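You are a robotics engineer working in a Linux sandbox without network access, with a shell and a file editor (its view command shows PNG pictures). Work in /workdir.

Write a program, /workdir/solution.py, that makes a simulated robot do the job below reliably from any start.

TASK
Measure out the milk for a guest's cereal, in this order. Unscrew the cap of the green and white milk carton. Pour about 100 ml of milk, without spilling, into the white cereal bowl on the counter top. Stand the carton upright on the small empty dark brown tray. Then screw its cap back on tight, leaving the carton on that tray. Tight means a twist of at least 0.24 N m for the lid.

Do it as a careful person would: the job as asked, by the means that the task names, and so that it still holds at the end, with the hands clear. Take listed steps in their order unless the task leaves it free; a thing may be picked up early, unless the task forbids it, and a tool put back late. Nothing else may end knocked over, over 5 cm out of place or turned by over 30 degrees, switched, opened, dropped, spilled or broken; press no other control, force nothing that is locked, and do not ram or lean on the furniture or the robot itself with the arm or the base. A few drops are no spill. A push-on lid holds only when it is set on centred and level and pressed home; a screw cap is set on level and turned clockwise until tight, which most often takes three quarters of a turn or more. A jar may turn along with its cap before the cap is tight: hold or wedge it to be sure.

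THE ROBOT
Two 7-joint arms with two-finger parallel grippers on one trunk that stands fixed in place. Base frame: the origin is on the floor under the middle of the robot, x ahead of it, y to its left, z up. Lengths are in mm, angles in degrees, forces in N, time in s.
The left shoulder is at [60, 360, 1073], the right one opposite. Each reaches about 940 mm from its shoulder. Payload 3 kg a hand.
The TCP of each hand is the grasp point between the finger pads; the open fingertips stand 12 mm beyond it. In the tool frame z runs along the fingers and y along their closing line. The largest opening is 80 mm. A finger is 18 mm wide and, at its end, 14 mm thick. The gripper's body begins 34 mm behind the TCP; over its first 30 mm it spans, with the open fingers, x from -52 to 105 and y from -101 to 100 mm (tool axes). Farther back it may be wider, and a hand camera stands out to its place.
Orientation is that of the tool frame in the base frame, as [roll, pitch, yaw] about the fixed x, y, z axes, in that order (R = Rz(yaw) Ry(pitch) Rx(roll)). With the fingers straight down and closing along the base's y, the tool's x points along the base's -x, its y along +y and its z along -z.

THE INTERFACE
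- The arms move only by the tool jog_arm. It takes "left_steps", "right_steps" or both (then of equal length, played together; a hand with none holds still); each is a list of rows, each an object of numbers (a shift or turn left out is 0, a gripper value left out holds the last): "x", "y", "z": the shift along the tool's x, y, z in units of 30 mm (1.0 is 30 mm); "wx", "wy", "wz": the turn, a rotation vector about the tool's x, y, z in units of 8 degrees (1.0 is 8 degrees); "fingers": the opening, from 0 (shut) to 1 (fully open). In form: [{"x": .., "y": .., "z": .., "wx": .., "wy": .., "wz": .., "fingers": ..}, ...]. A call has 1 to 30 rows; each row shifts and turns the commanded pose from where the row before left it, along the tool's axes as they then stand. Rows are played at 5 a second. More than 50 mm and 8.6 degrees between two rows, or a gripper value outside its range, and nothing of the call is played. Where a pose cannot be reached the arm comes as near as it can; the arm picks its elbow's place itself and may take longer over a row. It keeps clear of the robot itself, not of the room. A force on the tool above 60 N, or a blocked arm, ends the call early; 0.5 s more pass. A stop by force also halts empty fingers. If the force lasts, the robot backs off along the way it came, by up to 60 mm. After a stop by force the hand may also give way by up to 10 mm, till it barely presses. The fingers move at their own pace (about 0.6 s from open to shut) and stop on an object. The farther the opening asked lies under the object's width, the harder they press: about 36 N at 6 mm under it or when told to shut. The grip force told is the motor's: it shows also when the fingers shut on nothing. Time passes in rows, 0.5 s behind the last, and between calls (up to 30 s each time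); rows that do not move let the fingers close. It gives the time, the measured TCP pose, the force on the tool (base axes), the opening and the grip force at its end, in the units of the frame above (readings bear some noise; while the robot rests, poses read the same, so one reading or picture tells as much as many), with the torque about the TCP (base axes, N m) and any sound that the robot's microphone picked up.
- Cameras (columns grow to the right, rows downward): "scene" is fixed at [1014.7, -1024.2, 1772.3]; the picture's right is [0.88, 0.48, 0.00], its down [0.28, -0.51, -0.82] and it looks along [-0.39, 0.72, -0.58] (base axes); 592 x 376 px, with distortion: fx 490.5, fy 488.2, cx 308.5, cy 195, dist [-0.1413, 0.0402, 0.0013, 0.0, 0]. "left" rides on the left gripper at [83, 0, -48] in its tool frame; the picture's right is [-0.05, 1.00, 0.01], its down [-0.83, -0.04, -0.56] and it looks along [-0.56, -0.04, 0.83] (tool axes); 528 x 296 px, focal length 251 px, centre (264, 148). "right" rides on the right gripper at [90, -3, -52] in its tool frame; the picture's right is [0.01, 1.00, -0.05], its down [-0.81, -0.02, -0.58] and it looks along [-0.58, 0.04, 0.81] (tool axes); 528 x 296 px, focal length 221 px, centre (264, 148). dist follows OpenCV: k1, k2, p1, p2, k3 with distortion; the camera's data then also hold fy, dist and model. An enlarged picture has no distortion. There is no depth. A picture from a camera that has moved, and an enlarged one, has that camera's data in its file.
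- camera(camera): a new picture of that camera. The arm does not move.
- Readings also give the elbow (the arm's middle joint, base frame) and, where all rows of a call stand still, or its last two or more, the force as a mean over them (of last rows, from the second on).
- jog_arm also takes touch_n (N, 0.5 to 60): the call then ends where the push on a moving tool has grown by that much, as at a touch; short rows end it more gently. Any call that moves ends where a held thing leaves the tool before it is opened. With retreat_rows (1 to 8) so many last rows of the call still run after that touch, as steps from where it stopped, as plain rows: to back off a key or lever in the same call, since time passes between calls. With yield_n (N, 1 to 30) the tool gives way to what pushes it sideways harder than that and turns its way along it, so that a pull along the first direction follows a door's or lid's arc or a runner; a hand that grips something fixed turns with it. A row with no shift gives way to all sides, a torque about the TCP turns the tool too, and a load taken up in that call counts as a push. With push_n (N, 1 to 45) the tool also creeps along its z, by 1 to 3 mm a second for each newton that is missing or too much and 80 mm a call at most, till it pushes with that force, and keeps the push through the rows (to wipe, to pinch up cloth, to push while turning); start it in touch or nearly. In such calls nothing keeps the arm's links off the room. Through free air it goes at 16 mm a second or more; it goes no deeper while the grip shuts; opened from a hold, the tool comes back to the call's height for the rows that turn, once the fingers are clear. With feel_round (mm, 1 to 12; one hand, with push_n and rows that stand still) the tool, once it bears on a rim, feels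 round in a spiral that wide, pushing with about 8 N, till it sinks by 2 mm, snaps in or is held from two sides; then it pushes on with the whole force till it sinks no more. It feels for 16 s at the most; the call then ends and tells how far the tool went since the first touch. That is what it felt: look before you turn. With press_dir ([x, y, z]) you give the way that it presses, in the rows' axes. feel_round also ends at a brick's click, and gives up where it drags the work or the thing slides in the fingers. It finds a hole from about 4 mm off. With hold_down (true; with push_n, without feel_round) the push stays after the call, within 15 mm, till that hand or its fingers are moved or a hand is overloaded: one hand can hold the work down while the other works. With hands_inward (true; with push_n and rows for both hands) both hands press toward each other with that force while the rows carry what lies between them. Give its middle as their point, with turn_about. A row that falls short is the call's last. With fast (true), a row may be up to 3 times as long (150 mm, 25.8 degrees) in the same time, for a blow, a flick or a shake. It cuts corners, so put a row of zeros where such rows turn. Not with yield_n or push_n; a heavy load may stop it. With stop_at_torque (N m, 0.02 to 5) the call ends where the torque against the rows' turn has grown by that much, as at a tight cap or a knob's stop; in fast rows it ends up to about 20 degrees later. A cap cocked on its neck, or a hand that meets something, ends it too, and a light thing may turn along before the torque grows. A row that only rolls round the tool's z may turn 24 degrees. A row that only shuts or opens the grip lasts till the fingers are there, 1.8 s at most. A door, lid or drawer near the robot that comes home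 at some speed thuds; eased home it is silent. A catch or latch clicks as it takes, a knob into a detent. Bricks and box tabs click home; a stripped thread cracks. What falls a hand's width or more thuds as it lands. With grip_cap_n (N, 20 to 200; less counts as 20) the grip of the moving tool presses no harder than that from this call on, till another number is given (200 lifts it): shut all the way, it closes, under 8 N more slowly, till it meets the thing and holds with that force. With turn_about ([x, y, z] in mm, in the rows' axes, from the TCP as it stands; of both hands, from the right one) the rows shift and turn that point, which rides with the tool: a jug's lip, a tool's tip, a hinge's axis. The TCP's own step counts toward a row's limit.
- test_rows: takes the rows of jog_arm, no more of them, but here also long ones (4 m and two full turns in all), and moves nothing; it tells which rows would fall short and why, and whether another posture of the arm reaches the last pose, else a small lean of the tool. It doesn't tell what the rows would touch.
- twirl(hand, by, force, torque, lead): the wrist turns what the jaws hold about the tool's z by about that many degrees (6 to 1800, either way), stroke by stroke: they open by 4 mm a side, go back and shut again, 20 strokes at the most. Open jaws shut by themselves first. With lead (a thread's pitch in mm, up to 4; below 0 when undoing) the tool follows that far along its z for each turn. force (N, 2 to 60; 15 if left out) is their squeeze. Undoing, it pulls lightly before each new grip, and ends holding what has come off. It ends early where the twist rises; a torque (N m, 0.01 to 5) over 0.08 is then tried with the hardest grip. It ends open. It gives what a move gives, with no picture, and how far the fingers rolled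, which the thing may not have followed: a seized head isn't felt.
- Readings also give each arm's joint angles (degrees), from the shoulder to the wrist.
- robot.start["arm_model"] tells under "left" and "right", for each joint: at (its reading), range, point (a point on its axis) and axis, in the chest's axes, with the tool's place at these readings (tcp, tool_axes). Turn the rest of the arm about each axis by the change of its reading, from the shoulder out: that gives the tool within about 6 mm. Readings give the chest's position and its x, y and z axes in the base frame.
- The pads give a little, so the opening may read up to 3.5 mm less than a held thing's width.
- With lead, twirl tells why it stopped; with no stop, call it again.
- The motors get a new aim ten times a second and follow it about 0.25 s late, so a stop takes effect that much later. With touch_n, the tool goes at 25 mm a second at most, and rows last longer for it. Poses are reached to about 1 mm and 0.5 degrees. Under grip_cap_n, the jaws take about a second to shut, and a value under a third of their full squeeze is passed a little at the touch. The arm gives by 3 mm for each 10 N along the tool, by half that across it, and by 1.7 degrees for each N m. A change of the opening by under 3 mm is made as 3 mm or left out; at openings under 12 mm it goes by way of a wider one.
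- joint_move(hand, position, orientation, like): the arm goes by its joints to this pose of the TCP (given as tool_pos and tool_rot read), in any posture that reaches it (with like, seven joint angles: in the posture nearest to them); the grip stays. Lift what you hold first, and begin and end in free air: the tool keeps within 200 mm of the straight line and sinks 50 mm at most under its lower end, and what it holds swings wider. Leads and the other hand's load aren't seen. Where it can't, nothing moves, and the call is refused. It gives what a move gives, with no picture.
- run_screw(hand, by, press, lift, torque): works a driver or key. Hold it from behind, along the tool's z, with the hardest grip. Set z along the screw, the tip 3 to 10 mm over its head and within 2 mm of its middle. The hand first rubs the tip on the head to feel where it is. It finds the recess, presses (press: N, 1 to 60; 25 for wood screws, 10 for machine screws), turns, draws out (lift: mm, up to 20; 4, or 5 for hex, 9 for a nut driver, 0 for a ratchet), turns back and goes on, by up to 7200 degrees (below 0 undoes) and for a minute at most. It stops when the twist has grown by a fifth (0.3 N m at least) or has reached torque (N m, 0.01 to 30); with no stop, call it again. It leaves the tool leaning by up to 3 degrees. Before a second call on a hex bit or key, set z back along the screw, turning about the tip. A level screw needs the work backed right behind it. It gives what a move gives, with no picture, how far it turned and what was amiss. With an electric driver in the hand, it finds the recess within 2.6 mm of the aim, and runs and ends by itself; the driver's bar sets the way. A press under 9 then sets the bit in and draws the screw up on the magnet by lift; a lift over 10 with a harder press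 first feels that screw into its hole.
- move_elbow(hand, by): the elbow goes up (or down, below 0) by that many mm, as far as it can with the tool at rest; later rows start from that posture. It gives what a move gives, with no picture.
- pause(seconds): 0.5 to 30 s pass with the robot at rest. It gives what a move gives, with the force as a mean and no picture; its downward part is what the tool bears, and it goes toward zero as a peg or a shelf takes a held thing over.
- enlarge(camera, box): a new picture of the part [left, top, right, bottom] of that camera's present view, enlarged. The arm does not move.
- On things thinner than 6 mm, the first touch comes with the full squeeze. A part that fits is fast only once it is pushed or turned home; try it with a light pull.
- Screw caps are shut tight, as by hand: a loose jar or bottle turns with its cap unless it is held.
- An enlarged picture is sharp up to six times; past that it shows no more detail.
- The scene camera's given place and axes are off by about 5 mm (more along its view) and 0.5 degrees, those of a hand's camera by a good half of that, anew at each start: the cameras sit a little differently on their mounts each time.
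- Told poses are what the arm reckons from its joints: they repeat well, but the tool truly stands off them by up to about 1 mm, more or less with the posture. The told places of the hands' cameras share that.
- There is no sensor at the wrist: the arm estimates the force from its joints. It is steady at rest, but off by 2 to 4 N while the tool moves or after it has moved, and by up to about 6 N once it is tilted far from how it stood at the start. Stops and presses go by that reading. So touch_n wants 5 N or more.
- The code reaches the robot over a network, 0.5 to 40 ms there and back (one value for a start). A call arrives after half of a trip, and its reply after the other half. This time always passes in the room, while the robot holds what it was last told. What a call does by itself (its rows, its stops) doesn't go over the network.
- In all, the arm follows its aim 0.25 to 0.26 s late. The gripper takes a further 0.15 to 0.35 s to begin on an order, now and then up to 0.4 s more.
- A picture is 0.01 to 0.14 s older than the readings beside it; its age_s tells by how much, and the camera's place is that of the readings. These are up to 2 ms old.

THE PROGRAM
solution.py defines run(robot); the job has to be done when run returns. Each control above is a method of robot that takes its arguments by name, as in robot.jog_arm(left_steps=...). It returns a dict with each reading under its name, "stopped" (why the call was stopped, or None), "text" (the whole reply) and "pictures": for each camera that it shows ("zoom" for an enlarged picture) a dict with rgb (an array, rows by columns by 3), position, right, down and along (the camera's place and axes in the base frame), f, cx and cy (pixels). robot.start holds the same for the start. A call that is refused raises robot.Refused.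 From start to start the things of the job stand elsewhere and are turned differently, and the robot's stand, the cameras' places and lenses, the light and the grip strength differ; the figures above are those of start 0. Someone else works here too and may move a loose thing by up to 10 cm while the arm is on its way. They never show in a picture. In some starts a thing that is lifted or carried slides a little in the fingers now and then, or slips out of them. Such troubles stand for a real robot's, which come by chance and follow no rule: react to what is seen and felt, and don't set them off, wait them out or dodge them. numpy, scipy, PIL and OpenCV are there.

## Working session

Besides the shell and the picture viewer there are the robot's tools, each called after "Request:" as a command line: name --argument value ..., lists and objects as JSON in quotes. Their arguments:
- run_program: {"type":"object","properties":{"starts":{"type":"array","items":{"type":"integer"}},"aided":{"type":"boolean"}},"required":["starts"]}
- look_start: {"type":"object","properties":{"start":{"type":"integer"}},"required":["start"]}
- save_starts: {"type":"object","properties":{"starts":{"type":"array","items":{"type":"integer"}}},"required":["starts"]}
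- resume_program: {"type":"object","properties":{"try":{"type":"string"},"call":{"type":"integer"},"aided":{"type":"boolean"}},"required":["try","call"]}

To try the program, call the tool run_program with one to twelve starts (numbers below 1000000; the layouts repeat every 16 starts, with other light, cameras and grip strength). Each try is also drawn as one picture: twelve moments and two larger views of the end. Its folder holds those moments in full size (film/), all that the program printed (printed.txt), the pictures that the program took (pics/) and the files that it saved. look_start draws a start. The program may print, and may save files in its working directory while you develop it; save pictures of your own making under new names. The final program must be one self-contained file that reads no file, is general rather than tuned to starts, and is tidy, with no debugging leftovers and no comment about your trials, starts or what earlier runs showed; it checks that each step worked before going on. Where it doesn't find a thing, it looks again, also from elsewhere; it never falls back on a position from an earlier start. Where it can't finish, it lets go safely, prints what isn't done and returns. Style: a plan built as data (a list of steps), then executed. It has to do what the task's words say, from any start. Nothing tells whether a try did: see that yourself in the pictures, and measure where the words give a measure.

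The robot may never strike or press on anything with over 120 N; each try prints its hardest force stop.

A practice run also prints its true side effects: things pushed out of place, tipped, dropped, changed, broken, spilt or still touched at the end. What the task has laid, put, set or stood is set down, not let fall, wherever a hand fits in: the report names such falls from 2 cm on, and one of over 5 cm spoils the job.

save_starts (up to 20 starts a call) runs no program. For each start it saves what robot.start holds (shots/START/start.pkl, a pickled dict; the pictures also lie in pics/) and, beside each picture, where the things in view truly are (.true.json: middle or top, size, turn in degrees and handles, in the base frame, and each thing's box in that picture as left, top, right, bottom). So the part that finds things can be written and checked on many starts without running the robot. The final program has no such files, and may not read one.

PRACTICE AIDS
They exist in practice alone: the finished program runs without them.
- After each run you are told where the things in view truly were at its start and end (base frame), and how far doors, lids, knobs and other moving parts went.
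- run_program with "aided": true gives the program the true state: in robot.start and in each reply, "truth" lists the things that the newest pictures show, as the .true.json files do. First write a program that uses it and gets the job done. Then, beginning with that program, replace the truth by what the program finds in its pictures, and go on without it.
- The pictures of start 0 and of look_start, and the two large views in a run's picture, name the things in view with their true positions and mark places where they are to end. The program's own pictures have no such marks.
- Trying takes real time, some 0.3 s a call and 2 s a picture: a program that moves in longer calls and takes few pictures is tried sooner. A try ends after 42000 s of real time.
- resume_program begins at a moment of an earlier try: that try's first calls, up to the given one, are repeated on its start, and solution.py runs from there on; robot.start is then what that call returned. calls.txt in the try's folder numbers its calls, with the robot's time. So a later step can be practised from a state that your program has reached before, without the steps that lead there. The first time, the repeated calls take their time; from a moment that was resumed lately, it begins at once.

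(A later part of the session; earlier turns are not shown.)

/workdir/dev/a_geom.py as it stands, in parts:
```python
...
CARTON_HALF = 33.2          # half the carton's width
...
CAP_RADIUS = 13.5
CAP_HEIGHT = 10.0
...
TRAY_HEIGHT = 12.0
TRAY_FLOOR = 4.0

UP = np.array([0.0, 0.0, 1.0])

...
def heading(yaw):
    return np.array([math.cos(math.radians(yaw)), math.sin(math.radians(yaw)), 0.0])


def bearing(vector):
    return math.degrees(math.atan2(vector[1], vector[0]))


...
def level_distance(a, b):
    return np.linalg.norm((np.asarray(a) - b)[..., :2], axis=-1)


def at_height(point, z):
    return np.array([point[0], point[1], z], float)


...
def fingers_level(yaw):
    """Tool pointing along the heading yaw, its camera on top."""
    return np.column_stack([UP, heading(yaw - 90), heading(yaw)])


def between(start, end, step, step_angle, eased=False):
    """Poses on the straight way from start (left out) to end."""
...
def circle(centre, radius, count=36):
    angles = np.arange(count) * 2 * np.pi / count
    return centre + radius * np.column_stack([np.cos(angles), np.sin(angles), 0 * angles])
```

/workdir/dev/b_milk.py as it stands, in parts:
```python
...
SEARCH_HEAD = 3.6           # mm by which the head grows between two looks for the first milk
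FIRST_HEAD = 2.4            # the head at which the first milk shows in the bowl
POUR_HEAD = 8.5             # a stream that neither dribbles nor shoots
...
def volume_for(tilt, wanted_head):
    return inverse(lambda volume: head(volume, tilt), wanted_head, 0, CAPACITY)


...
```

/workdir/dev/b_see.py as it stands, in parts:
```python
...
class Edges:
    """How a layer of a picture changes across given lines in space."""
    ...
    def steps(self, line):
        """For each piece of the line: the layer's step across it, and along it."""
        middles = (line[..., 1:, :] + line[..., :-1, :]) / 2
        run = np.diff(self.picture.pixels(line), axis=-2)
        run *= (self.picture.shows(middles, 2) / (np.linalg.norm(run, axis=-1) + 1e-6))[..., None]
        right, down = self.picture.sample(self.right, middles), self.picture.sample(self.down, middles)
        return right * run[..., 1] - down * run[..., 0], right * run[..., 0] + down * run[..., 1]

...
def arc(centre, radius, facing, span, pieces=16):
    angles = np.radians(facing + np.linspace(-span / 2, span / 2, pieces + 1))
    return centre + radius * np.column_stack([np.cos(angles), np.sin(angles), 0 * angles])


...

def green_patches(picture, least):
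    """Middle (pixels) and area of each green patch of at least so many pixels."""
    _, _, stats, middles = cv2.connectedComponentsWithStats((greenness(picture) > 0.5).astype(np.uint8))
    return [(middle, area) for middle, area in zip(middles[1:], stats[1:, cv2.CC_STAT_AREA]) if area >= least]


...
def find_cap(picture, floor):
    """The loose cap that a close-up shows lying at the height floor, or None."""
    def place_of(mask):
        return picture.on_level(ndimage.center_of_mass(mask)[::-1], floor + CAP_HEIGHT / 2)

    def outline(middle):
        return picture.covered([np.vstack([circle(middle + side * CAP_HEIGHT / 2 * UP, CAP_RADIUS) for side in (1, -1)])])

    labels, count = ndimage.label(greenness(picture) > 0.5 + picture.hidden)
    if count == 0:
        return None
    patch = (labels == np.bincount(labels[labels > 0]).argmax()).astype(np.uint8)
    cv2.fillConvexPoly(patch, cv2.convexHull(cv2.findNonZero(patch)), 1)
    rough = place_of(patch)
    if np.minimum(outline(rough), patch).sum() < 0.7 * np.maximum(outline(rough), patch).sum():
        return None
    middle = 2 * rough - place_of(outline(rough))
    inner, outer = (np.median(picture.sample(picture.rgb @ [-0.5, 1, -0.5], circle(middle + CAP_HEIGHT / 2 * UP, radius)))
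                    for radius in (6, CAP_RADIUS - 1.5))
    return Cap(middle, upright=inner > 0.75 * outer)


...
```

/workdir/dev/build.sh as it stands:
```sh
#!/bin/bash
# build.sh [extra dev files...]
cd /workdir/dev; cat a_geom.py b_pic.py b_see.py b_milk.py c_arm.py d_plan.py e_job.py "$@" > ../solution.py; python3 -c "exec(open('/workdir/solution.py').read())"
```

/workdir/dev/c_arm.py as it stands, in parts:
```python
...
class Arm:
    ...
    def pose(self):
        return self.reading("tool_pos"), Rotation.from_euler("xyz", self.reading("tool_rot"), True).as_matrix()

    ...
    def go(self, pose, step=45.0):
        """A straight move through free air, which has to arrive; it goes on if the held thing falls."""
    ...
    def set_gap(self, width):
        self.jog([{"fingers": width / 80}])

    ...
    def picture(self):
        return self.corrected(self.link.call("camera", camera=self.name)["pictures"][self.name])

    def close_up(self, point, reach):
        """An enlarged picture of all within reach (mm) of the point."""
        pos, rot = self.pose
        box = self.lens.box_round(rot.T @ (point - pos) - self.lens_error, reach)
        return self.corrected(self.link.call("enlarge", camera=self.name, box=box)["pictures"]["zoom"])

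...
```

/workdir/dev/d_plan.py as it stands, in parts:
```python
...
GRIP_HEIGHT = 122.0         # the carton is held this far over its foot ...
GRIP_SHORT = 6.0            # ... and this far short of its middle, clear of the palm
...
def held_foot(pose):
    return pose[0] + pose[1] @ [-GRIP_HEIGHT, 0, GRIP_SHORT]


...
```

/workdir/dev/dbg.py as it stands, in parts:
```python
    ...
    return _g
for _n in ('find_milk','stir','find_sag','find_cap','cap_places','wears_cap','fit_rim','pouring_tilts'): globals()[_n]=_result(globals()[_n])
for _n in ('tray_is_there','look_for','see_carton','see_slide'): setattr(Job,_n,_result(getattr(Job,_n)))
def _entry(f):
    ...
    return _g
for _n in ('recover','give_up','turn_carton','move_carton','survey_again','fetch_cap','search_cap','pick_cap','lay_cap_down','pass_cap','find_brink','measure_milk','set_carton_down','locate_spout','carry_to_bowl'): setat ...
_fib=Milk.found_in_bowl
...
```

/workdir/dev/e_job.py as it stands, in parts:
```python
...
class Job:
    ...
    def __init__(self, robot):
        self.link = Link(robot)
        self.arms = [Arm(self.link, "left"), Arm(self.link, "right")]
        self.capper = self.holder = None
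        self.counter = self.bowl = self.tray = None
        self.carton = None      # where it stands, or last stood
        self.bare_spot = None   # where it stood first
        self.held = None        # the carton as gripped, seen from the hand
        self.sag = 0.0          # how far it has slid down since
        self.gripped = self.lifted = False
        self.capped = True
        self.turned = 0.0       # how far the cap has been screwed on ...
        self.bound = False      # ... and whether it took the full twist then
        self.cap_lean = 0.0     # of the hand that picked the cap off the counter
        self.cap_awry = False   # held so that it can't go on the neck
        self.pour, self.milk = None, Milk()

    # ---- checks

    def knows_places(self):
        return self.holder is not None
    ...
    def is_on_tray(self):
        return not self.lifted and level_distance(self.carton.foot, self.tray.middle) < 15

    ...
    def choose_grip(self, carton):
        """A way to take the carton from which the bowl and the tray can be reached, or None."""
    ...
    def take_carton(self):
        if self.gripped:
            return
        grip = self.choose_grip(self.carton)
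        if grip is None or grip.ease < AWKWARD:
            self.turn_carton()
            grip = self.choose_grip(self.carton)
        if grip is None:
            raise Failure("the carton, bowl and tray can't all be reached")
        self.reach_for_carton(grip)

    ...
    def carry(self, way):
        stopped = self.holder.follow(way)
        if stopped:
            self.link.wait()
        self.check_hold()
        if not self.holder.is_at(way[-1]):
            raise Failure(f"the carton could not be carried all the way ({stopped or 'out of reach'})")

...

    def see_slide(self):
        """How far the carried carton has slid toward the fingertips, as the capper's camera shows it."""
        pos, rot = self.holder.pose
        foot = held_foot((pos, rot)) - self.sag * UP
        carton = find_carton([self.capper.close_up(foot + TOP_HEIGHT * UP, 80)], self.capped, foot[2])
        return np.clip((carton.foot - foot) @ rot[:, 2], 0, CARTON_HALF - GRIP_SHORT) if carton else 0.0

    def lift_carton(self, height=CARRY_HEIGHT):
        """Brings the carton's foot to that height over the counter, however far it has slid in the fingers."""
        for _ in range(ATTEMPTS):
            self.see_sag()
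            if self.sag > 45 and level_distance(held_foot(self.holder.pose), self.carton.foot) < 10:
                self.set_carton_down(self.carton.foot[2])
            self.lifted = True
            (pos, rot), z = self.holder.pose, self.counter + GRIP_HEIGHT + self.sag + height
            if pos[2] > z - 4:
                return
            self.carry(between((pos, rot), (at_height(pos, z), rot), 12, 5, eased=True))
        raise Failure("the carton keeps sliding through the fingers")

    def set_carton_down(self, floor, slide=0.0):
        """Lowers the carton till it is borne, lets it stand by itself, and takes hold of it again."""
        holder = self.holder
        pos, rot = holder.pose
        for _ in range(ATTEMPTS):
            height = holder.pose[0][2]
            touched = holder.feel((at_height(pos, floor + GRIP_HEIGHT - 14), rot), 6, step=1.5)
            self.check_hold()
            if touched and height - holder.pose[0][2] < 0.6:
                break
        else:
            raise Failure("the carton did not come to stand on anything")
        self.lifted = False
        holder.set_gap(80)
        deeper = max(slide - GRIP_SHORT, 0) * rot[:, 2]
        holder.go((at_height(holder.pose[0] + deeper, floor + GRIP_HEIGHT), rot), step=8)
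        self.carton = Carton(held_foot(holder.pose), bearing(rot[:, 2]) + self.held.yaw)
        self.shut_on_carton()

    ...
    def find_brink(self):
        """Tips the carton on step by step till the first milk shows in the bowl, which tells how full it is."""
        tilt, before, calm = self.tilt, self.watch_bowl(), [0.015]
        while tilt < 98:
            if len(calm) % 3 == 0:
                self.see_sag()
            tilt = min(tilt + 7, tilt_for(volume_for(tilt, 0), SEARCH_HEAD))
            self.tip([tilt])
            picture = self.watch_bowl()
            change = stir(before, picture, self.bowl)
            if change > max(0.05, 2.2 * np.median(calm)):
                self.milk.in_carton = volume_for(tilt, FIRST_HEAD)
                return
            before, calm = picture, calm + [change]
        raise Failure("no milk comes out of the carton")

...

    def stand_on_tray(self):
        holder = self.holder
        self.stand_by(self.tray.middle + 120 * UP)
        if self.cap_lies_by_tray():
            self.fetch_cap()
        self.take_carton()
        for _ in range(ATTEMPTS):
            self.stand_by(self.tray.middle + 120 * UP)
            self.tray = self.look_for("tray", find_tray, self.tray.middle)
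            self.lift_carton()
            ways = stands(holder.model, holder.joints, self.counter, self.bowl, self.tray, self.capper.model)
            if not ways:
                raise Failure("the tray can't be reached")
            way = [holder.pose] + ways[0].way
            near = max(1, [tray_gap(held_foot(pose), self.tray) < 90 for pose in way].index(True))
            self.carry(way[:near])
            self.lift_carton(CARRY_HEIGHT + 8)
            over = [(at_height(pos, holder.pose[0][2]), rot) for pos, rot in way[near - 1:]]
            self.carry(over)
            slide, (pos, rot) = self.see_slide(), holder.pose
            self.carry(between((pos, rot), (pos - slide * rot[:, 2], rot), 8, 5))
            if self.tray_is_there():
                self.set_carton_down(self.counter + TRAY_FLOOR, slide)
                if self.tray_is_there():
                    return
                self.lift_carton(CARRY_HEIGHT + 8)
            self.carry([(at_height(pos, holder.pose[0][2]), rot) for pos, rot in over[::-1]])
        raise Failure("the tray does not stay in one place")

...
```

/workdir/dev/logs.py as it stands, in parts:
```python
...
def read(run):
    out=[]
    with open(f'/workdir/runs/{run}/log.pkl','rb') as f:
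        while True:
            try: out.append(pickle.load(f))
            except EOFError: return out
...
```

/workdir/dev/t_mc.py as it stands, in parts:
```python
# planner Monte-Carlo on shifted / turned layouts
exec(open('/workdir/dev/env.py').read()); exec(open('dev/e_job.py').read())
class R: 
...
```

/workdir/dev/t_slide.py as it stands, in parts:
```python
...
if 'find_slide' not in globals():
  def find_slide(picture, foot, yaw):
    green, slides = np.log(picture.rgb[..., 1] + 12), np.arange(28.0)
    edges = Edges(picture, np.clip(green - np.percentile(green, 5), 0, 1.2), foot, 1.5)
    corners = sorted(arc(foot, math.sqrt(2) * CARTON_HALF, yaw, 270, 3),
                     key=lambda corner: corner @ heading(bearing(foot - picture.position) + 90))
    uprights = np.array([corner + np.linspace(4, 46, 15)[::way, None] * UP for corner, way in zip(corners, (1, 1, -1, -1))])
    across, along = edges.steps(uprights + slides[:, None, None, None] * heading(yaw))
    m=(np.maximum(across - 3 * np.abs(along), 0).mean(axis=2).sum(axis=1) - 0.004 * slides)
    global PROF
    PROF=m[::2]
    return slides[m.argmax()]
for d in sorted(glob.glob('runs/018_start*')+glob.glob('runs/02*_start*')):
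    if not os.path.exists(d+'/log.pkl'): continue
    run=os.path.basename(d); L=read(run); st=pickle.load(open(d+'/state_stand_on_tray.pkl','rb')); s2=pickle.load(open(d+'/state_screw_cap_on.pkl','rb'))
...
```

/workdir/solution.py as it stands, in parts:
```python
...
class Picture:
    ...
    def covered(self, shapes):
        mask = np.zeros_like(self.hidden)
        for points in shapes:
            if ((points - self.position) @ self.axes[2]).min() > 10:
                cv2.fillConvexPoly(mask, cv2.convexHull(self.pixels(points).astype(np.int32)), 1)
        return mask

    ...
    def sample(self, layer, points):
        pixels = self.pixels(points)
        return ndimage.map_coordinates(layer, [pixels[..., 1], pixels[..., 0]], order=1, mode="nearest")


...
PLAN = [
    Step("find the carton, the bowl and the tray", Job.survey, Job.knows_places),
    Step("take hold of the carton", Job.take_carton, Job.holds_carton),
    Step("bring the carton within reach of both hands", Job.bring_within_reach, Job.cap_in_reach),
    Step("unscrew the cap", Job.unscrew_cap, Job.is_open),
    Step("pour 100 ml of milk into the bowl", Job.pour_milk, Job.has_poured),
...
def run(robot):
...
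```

```bash
cd /workdir; cp dev/e_job.py /tmp/e_job_021.py; python3 - <<'E'
def sub(f,a,b):
    s=open(f).read(); assert s.count(a)==1,(f,a,s.count(a)); open(f,'w').write(s.replace(a,b))
J='dev/e_job.py'; P='dev/d_plan.py'; A='dev/c_arm.py'; M='dev/b_milk.py'; S='dev/b_see.py'
sub(S,'''def green_patches(''','''def find_slide(picture, foot, yaw):
    """How far along yaw the carton's foot stands out from its place, by its upright edges over the dark tray."""
    green, slides, rise = np.log(picture.rgb[..., 1] + 12), np.arange(28.0), np.linspace(4, 46, 15)[:, None] * UP
    edges = Edges(picture, np.clip(green - np.percentile(green, 5), 0, 1.2), foot, 1.5)
    corners = sorted(arc(foot, math.sqrt(2) * CARTON_HALF, yaw, 270, 3),
                     key=lambda corner: corner @ heading(bearing(foot - picture.position) + 90))
    uprights = np.array([corner + rise[::way] for corner, way in zip(corners, (1, 1, -1, -1))])
    across, along = edges.steps(uprights + slides[:, None, None, None] * heading(yaw))
    matches = np.maximum(across - 3 * np.abs(along), 0).mean(axis=(1, 2))
    return slides[np.argmax(matches - 0.001 * slides)]


def green_patches(''')
s=open(J).read(); a=s.index('    def see_slide(self)'); b=s.index('    def lift_carton(self'); open(J,'w').write(s[:a]+s[b:])
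sub(J,'''        """Lowers the carton till it is borne, lets it stand by itself, and takes hold of it again."""''',
'''        """Lowers the carton, which has slid so far toward the fingertips, till it is borne."""''')
sub(J,'''        self.lifted = False
        holder.set_gap(80)
        deeper = max(slide - GRIP_SHORT, 0) * rot[:, 2]
        holder.go((at_height(holder.pose[0] + deeper, floor + GRIP_HEIGHT), rot), step=8)
''','''        self.lifted = False
        self.grip_again(at_height(held_foot(holder.pose) + slide * rot[:, 2], floor))

    def grip_again(self, foot):
        """Lets the carton stand by itself, at about foot, and takes a fresh hold of it."""
        holder = self.holder
        rot = fingers_level(bearing(holder.pose[1][:, 2]))
        holder.set_gap(80)
        deeper = max((foot - held_foot(holder.pose)) @ rot[:, 2] - 3, 0) * rot[:, 2]
        holder.go((at_height(holder.pose[0] + deeper, foot[2] + GRIP_HEIGHT), rot), step=8)
''')
sub(J,'''        if self.gripped:
            return
        grip = self.choose_grip(self.carton)
''','''        if self.gripped:
            if not self.lifted and level_distance(held_foot(self.holder.pose), self.carton.foot) > 7:
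                self.grip_again(self.carton.foot)
            return
        grip = self.choose_grip(self.carton)
''')
sub(J,'''            slide, (pos, rot) = self.see_slide(), holder.pose
            self.carry(between((pos, rot), (pos - slide * rot[:, 2], rot), 8, 5))
''','''            slide = self.centre_over_tray()
''')
sub(J,'''    def stand_on_tray(self):
''','''    def centre_over_tray(self):
        """Draws the hand back by as much as the carton's foot has slid toward the fingertips, and gives that."""
        pos, rot = self.holder.pose
        foot = held_foot((pos, rot)) - self.sag * UP
        slide = min(find_slide(self.capper.close_up(self.tray.middle, 130), foot, bearing(rot[:, 2])), TRAY_PLAY)
        self.carry(between((pos, rot), (pos - slide * rot[:, 2], rot), 8, 5))
        return slide

    def stand_on_tray(self):
''')
sub(J,"level_distance(self.carton.foot, self.tray.middle) < 15","level_distance(self.carton.foot, self.tray.middle) < TRAY_PLAY")
sub('dev/a_geom.py',"TRAY_FLOOR = 4.0\n","TRAY_FLOOR = 4.0\nTRAY_PLAY = 15.0            # so far off its middle the carton still stands flat on it\n")
sub(M,"FIRST_HEAD = 2.4            # the head at which the first milk shows in the bowl","FIRST_HEADS = (2.2, 4.2)    # the head when the first milk shows in the bowl: faintly, strongly")
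sub(J,"volume_for(tilt, FIRST_HEAD)","volume_for(tilt, np.interp(change, (0.08, 0.18), FIRST_HEADS))")
sub('dev/dbg.py',",'see_slide')",")")
sub('dev/dbg.py',"'find_sag',","'find_sag','find_slide',")
sub('dev/dbg.py',"'set_carton_down',","'set_carton_down','grip_again',")
sub(S,'''        return picture.covered([np.vstack([circle(middle + side * CAP_HEIGHT / 2 * UP, CAP_RADIUS) for side in (1, -1)])])
''','''        rims = [circle(middle + side * CAP_HEIGHT / 2 * UP, CAP_RADIUS) for side in (1, -1)]
        return picture.covered([np.vstack(rims)])
''')
sub(S,'''    inner, outer = (np.median(picture.sample(picture.rgb @ [-0.5, 1, -0.5], circle(middle + CAP_HEIGHT / 2 * UP, radius)))
''','''    green = picture.rgb @ [-0.5, 1, -0.5]
    inner, outer = (np.median(picture.sample(green, circle(middle + CAP_HEIGHT / 2 * UP, radius)))
''')
E
python3 dev/t_slide.py | awk '{printf "%s:%s/%s ",$1,$3,$4}'; echo; dev/build.sh; awk 'length>120{print FILENAME": "FNR": "length}' solution.py; python3 -m pyflakes solution.py 2>&1 | head; wc -l solution.py; cat dev/x_dry.py dev/x_s1.py dev/x_s2.py dev/x_ids.py
```

```text
208:1.1/1.0 209:3.6/0.0 210:5.4/0.0 211:4.1/1.0 212:1.0/3.0 213:4.1/2.0 214:4.0/3.0 215:0.0/1.0 216:1.4/1.0 217:14.0/16.0 218:3.9/4.0 219:3.6/6.0 220:6.5/2.0 221:3.7/4.0 222:1.3/0.0 223:10.0/4.0 226:11.0/8.0 227:4.5/2.0 228:5.0/11.0 231:5.0/6.0 242:2.9/3.0 243:4.8/0.0 244:-0.5/0.0 245:13.5/12.0 247:3.1/2.0 248:2.1/3.0 249:25.8/27.0 250:3.7/3.0 251:1.8/0.0 253:2.9/0.0 254:2.5/0.0 255:-0.3/0.0 
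python3.13: No module named pyflakes
1860 solution.py
def _dry_brink(self):
    before=self.watch_bowl()
    for t in (30,37,43,48):
        self.tip([t]); pic=self.watch_bowl(); stir(before,pic,self.bowl); before=pic
    if 'tipped' in BEFORE: BEFORE.pop('tipped')(self)
def _dry_measure(self,first,expected): self.milk.in_bowl=100 if expected>0 else 0
def dry():
    global pouring_tilts
    Job.find_brink=_dry_brink; Job.measure_milk=_dry_measure; pouring_tilts=lambda v,a,s:[s-4,s-8]
def once(name,before=None,after=None,skip=0,when=lambda job:True):
    f=getattr(Job,name); n=[0]
    def _g(self,*a,**k):
        hit=False
        if when(self): hit=n[0]==skip; n[0]+=1
        if hit and before: note('HOOK before',name); before(self)
        r=f(self,*a,**k)
        if hit and after: note('HOOK after',name); r=after(self,r) or r
        return r
    setattr(Job,name,_g)
def spout_off(d,axis=0):
    def after(self,r): self.carton=self.carton._replace(foot=self.carton.foot+d*self.capper.pose[1][:,axis])
    return lambda: once('locate_spout',after=after,when=lambda j:j.has_poured())
def drop(self): self.capper.set_gap(CAP_OPENING); self.link.wait(1.5); self.capper.set_gap(0)
def drop_at(where,flip=False):
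    def f(self):
        c=self.capper; p=at_height(where(self),self.counter); yaw=bearing(p-c.model.shoulder); home=c.pose
        c.rise_to(self.counter+330); c.go((p+330*UP,fingers_down(yaw))); c.go((p+20*UP,fingers_down(yaw))); c.set_gap(CAP_OPENING); c.rise_to(self.counter+350); c.set_gap(0)
    return f
def at(step,f): return lambda: BEFORE.__setitem__(step,f)
def move(name,by):
    def f(self,r=None):
        t=r or getattr(self,name); t=t._replace(**{t._fields[0]:t[0]+np.array([*by,0.])}); setattr(self,name,t); return t
    return f
def fail(self,r=None): raise Failure('forced')
def flip_at(where):
    def f(self):
        self.park(); self.capper,self.holder=self.holder,self.capper
        import types
        c,h=self.capper,self.holder
        def facing(arm,back):
            rot=fingers_level(-90*arm.side)@turn(UP,90*arm.side if arm is c else 0); return np.array([520,0,self.counter+SWING_HEIGHT])-back*rot[:,2],rot
        c.set_gap(CAP_OPENING)
        for arm,back in ((h,100),(c,100),(h,0),(c,45)): arm.go(facing(arm,back))
        c.feel(facing(c,9),9); c.grip(30); h.set_gap(CAP_OPENING); c.go(facing(c,100),step=15)
        self.capper,self.holder=h,c; self.park()
        p=at_height(where(self),self.counter); rot=picking_turn(c.model,p,0,self.bowl,self.carton); note('flip to',p)
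        c.go((p+320*UP,rot)); c.go((p+18*UP,rot)); c.set_gap(CAP_OPENING); self.park(); h.set_gap(0)
    return f
def drop_on_neck():
    def f(self): self.capper.go(self.over_spout(30),step=8); drop(self)
    once('leave_spout',before=f)
SCEN={7:[dry,spout_off(-5)],4:[dry,spout_off(4,1)],
 5:[dry,at('stand_on_tray',drop_at(lambda j:j.tray.middle+[20,10,0]))],
 6:[dry,at('stand_on_tray',drop_at(lambda j:np.array([573,52,0.])))],
 12:[dry,at('screw_cap_on',flip_at(lambda j:j.bare_spot+[30,0,0]))],
 13:[dry,drop_on_neck]}
def preturn(bend):
    def f(self):
        foot,yaw=self.carton; want=bearing(foot-self.holder.model.shoulder)-bend; m=self.capper.model
        c=[((g,by),rate(m,g.holding,way_out(foot,g.yaw+by),self.counter,self.bowl)[0]) for g in grips(m,self.carton,self.bowl) for by in wrap(want-yaw,90)+np.array([-90,0,90])]
        g,by=best_fit(c,0)[0]; note('PRETURN',g.yaw,by)
        self.capper,self.holder=self.holder,self.capper
        try: self.reach_for_carton(g); self.move_carton(self.carton.foot,g.yaw+by)
        finally: self.park(); self.capper,self.holder=self.holder,self.capper
        self.take_lookout(*LOOKOUTS[0])
    return at('take_carton',f)
def parked(f):
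    def g(self): self.park(); f(self)
    return g
SCEN={3:[dry,preturn(0)],9:[dry,preturn(0)],8:[dry,preturn(7)],2:[dry,preturn(10)],11:[dry,preturn(14)],1:[dry,preturn(16)],5:[dry,preturn(13)],
 4:[dry],7:[dry],13:[dry],10:[dry],6:[dry,at('screw_cap_on',parked(drop_at(lambda j:np.array([573,42,0.]))))]}
IDS={134884778: 0, 125556117: 1, 125776277: 2, 128624820: 3, 130374719: 4, 129184660: 5, 130835033: 6, 135184664: 7, 126545960: 8, 127255954: 9, 127284777: 10, 133064489: 11, 126884718: 12, 135554687: 13, 130634966: 14, 127135202: 15}
def start_id(robot): p=robot.start['left_tool_pos']; return IDS.get(round(p[0]*10)+round(p[2]*10)*10000)
SCEN={}
_run=run
def run(robot):
    i=start_id(robot); note('START',i)
    for f in SCEN.get(i,()): f()
    _run(robot)
```

```bash
cd /workdir; printf '\ndry()\n' > dev/x_alldry.py; dev/build.sh dbg.py x_dry.py x_alldry.py; tail -3 solution.py
```

```text
    once('leave_spout',before=f)

dry()
```

Request:
run_program --starts '[9,4,249,226,243]'

```text
start 9: the program ran to its end; ended at 192 s after 106 calls; force stops 0; side effects: none; picture: runs/022_start9/film.png
truly, at the start (base frame, mm): milk carton middle [727.0, -88.0, 994.0], turned -93.0 degrees; cereal bowl middle [780.0, -283.0, 906.0], turned -119.0 degrees; bill tray middle [636.0, 68.0, 883.0], turned -101.0 degrees; lid middle [721.0, -88.0, 1109.0], turned -93.0 degrees; butter portion middle [823.0, 193.0, 900.0], turned -156.0 degrees; butter portion middle [811.0, 258.0, 888.0], turned 140.0 degrees; butter portion middle [823.0, 193.0, 888.0], turned -79.0 degrees
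truly, at the end (base frame, mm): milk carton middle [637.0, 78.0, 997.0], turned -102.0 degrees; cereal bowl middle [780.0, -283.0, 906.0], turned -119.0 degrees; bill tray middle [636.0, 68.0, 883.0], turned -101.0 degrees; lid middle [637.0, 78.0, 1112.0], turned 6.0 degrees; butter portion middle [823.0, 193.0, 900.0], turned -156.0 degrees; butter portion middle [823.0, 193.0, 888.0], turned -79.0 degrees; butter portion middle [811.0, 258.0, 888.0], turned 140.0 degrees; breakfast plate middle [707.0, 129.0, 745.0], turned 127.0 degrees; butter portion middle [867.0, 142.0, 888.0], turned 9.0 degrees; breakfast plate middle [707.0, 130.0, 736.0], turned -166.0 degrees; butter portion middle [814.0, 318.0, 888.0], turned -3.0 degrees; butter tray middle [849.0, 267.0, 893.0], turned -91.0 degrees; butter portion middle [878.0, 207.0, 888.0], turned -124.0 degrees; butter portion middle [869.0, 267.0, 912.0], turned -99.0 degrees; butter portion middle [869.0, 267.0, 900.0], turned -100.0 degrees; butter portion middle [869.0, 267.0, 888.0], turned 94.0 degrees
truly, parts that move: single dispenser knob turns from 0 (shut) to 360 (open) degrees: -0 at the start, -0 to -0 on the way, -0 at the end
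Done, with about 100 ml of milk in the bowl.

start 4: the program ran to its end; ended at 190 s after 95 calls; force stops 0; side effects: none; picture: runs/022_start4/film.png
truly, at the start (base frame, mm): milk carton middle [569.0, -93.0, 989.0], turned -26.0 degrees; cereal bowl middle [613.0, -272.0, 900.0], turned -101.0 degrees; bill tray middle [607.0, 57.0, 880.0], turned -170.0 degrees; lid middle [569.0, -93.0, 1104.0], turned -26.0 degrees
truly, at the end (base frame, mm): milk carton middle [606.0, 56.0, 995.0], turned 10.0 degrees; cereal bowl middle [613.0, -272.0, 900.0], turned -101.0 degrees; bill tray middle [607.0, 57.0, 880.0], turned -170.0 degrees; lid middle [604.0, 56.0, 1109.0], turned 79.0 degrees; breakfast plate middle [550.0, -101.0, 817.0], turned -17.0 degrees; breakfast plate middle [551.0, -101.0, 808.0], turned -170.0 degrees; breakfast plate middle [551.0, -101.0, 800.0], turned -94.0 degrees; breakfast plate middle [551.0, -101.0, 791.0], turned 11.0 degrees; breakfast plate middle [550.0, -101.0, 783.0], turned -151.0 degrees; breakfast plate middle [551.0, -101.0, 775.0], turned -124.0 degrees; breakfast plate middle [551.0, -101.0, 766.0], turned 52.0 degrees; breakfast plate middle [551.0, -101.0, 758.0], turned -54.0 degrees; breakfast plate middle [551.0, -102.0, 749.0], turned 33.0 degrees; breakfast plate middle [579.0, 196.0, 758.0], turned -17.0 degrees; breakfast plate middle [551.0, -102.0, 741.0], turned -170.0 degrees; breakfast plate middle [579.0, 196.0, 749.0], turned -166.0 degrees
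truly, parts that move: single dispenser knob turns from 0 (shut) to 360 (open) degrees: -0 at the start, -0 to -0 on the way, -0 at the end
Done, with about 100 ml of milk in the bowl.

start 249: the program ran to its end; ended at 196 s after 105 calls; force stops 0; side effects: none; picture: runs/022_start249/film.png
truly, at the start (base frame, mm): milk carton middle [727.0, -88.0, 994.0], turned -93.0 degrees; cereal bowl middle [780.0, -283.0, 906.0], turned -119.0 degrees; bill tray middle [636.0, 68.0, 883.0], turned -101.0 degrees; lid middle [721.0, -88.0, 1109.0], turned -93.0 degrees
truly, at the end (base frame, mm): milk carton middle [638.0, 73.0, 997.0], turned -103.0 degrees; cereal bowl middle [780.0, -283.0, 906.0], turned -119.0 degrees; bill tray middle [636.0, 68.0, 882.0], turned -101.0 degrees; lid middle [638.0, 73.0, 1111.0], turned 6.0 degrees; butter portion middle [823.0, 193.0, 900.0], turned -156.0 degrees; butter portion middle [823.0, 193.0, 888.0], turned -79.0 degrees; butter portion middle [811.0, 258.0, 888.0], turned 140.0 degrees; butter portion middle [867.0, 142.0, 888.0], turned 9.0 degrees; butter portion middle [878.0, 207.0, 888.0], turned -124.0 degrees; butter portion middle [814.0, 318.0, 888.0], turned -3.0 degrees; butter tray middle [849.0, 267.0, 893.0], turned -91.0 degrees; butter portion middle [869.0, 267.0, 912.0], turned -99.0 degrees; butter portion middle [869.0, 267.0, 900.0], turned -100.0 degrees; butter portion middle [869.0, 267.0, 888.0], turned 94.0 degrees; hopper lid middle [898.0, -104.0, 903.0], turned -128.0 degrees; hopper lid middle [898.0, -104.0, 887.0], turned -128.0 degrees
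truly, parts that move: single dispenser knob turns from 0 (shut) to 360 (open) degrees: -0 at the start, -0 to -0 on the way, -0 at the end
Done, with about 100 ml of milk in the bowl.

start 226: the program ran to its end; ended at 174 s after 93 calls; force stops 0; side effects: none; picture: runs/022_start226/film.png
truly, at the start (base frame, mm): milk carton middle [588.0, 21.0, 1003.0], turned -121.0 degrees; cereal bowl middle [699.0, -298.0, 915.0], turned -99.0 degrees; bill tray middle [577.0, 190.0, 893.0], turned -99.0 degrees; lid middle [588.0, 21.0, 1118.0], turned -121.0 degrees
truly, at the end (base frame, mm): milk carton middle [580.0, 195.0, 1007.0], turned -98.0 degrees; cereal bowl middle [699.0, -298.0, 915.0], turned -99.0 degrees; bill tray middle [577.0, 191.0, 892.0], turned -99.0 degrees; lid middle [580.0, 195.0, 1121.0], turned -12.0 degrees; butter portion middle [739.0, 337.0, 898.0], turned 170.0 degrees; butter portion middle [712.0, 390.0, 898.0], turned 27.0 degrees; butter portion middle [782.0, 286.0, 910.0], turned -126.0 degrees; butter portion middle [782.0, 286.0, 898.0], turned -49.0 degrees; bread plate middle [540.0, 408.0, 788.0], turned 119.0 degrees; butter portion middle [683.0, 454.0, 898.0], turned 152.0 degrees; bread plate middle [541.0, 407.0, 779.0], turned 97.0 degrees; bread plate middle [540.0, 408.0, 771.0], turned 7.0 degrees; butter tray middle [767.0, 364.0, 903.0], turned -61.0 degrees; bread plate middle [541.0, 408.0, 762.0], turned 148.0 degrees; butter portion middle [785.0, 374.0, 921.0], turned -69.0 degrees; butter portion middle [785.0, 374.0, 910.0], turned -70.0 degrees
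truly, parts that move: single dispenser knob turns from 0 (shut) to 360 (open) degrees: -0 at the start, -0 to -0 on the way, -0 at the end
Done, with about 100 ml of milk in the bowl.

start 243: the program ran to its end; ended at 188 s after 99 calls; force stops 0; side effects: none; picture: runs/022_start243/film.png
truly, at the start (base frame, mm): milk carton middle [610.0, 212.0, 1002.0], turned -154.0 degrees; cereal bowl middle [765.0, 263.0, 915.0], turned 108.0 degrees; bill tray middle [418.0, 393.0, 891.0], turned 105.0 degrees; lid middle [610.0, 212.0, 1116.0], turned -154.0 degrees
truly, at the end (base frame, mm): milk carton middle [421.0, 394.0, 1006.0], turned -150.0 degrees; cereal bowl middle [765.0, 263.0, 915.0], turned 108.0 degrees; bill tray middle [419.0, 392.0, 891.0], turned 105.0 degrees; lid middle [421.0, 394.0, 1120.0], turned -43.0 degrees; breakfast plate middle [547.0, 229.0, 829.0], turned 48.0 degrees; butter portion middle [457.0, 661.0, 908.0], turned -112.0 degrees; butter portion middle [457.0, 661.0, 897.0], turned -35.0 degrees; butter portion middle [402.0, 700.0, 897.0], turned -176.0 degrees; butter portion middle [524.0, 656.0, 897.0], turned 53.0 degrees; hopper lid middle [675.0, 512.0, 911.0], turned -95.0 degrees; hopper lid middle [675.0, 512.0, 895.0], turned -95.0 degrees; butter portion middle [486.0, 710.0, 897.0], turned -81.0 degrees; butter tray middle [423.0, 733.0, 901.0], turned -47.0 degrees; butter portion middle [363.0, 745.0, 897.0], turned 41.0 degrees; butter portion middle [438.0, 747.0, 919.0], turned -55.0 degrees; butter portion middle [438.0, 747.0, 908.0], turned -56.0 degrees
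truly, parts that move: single dispenser knob turns from 0 (shut) to 360 (open) degrees: -0 at the start, -0 to -0 on the way, -0 at the end; left dispenser knob turns from 0 (shut) to 360 (open) degrees: 0 at the start, 0 to 0 on the way, 0 at the end; right dispenser knob turns from 0 (shut) to 360 (open) degrees: 0 at the start, 0 to 0 on the way, 0 at the end
Done, with about 100 ml of milk in the bowl.
```

```bash
cd /workdir; for d in runs/022_*; do echo ${d##*start} $(grep -hE "find_slide|grip_again|FAILURE|heard|TIGHT" $d/notes.txt) / $(grep find_sag $d/notes.txt | awk '{printf "%d ",$3}'); done; dev/build.sh; python3 - <<'E'
import ast,re,collections
s=open('/workdir/solution.py').read(); t=ast.parse(s)
names=[n.name for n in ast.walk(t) if isinstance(n,(ast.FunctionDef,ast.ClassDef))]+[x.id for n in t.body if isinstance(n,ast.Assign) for x in ast.walk(n.targets[0]) if isinstance(x,ast.Name)]
print('unused:',[n for n in set(names) if len(re.findall(r'\b'+n+r'\b',s))<2])
print([l for l in s.split('\n') if re.search(r'open\(|pickle|truth|print\(|debug|trial|\brun \d|start \d',l)])
E
head -20 solution.py
```

```text
226 68 find_slide 3.0 72 > grip_again 120.1 84 stop twirl TIGHT 272.0 / 0 0 0 0 0 4 4
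243 73 find_slide 1.0 77 > grip_again 128.1 90 stop twirl TIGHT 248.0 / 0 0 0 0 0 0 0
249 28 > grip_again 38.3 43 > grip_again 98.4 80 find_slide 2.0 84 > grip_again 143.7 96 stop twirl TIGHT 269.0 / 0 0 0 0 0 0 0 0 0
4 69 find_slide 8.0 73 > grip_again 120.9 86 stop twirl TIGHT 283.0 / 0 0 0 6 11 11 11 12
9 29 > grip_again 38.7 44 > grip_again 96.5 81 find_slide 2.0 85 > grip_again 141.3 97 stop twirl TIGHT 282.0 / 0 0 0 0 0 0 0 0 0
unused: []
['    def is_open(self):', '            print(f"Could not {step.name}: {failure}.")', '            print("Not done:", "; ".join(rest.name for rest in PLAN[number:]))', '    print(f"Done, with about {job.milk.in_bowl:.0f} ml of milk in the bowl.")']
import contextlib
import copy
import itertools
import math
from collections import namedtuple

import cv2
import numpy as np
from scipy import ndimage, optimize
from scipy.spatial.transform import Rotation

# --------------------------------------------------------------------------
# Shapes (mm). Every place and height is measured anew; these give the forms.
# --------------------------------------------------------------------------

CARTON_HALF = 33.2          # half the carton's width
TOP_HEIGHT = 223.0          # its flat green top, over its foot
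BAND_DEPTH = 6.7            # the green reaches this far down two sides ...
FLAP_DEPTH = 33.0           # ... and, in a triangle, this far down the other two
NECK_HEIGHT = 233.5
```

```bash
cd /workdir; python3 - <<'E'
f='dev/a_geom.py'; s=open(f).read()
if not s.startswith('"""'):
    open(f,'w').write('''"""Measures out milk for cereal: cap off, 100 ml into the bowl, carton onto the tray, cap on tight.

The steps and their checks are listed in PLAN, at the end; run() works through them.
"""

'''+s)
E
dev/build.sh; cp solution.py /tmp/final_023.py; md5sum solution.py; python3 -c "print([s%16 for s in (5008,5009,5014,5020,7203,7204,7207,7209,31010,31013,31016,31019)])"
```

```text
2378e7c72759bf352968a2cd94169e2f  solution.py
[0, 1, 6, 12, 3, 4, 7, 9, 2, 5, 8, 11]
```

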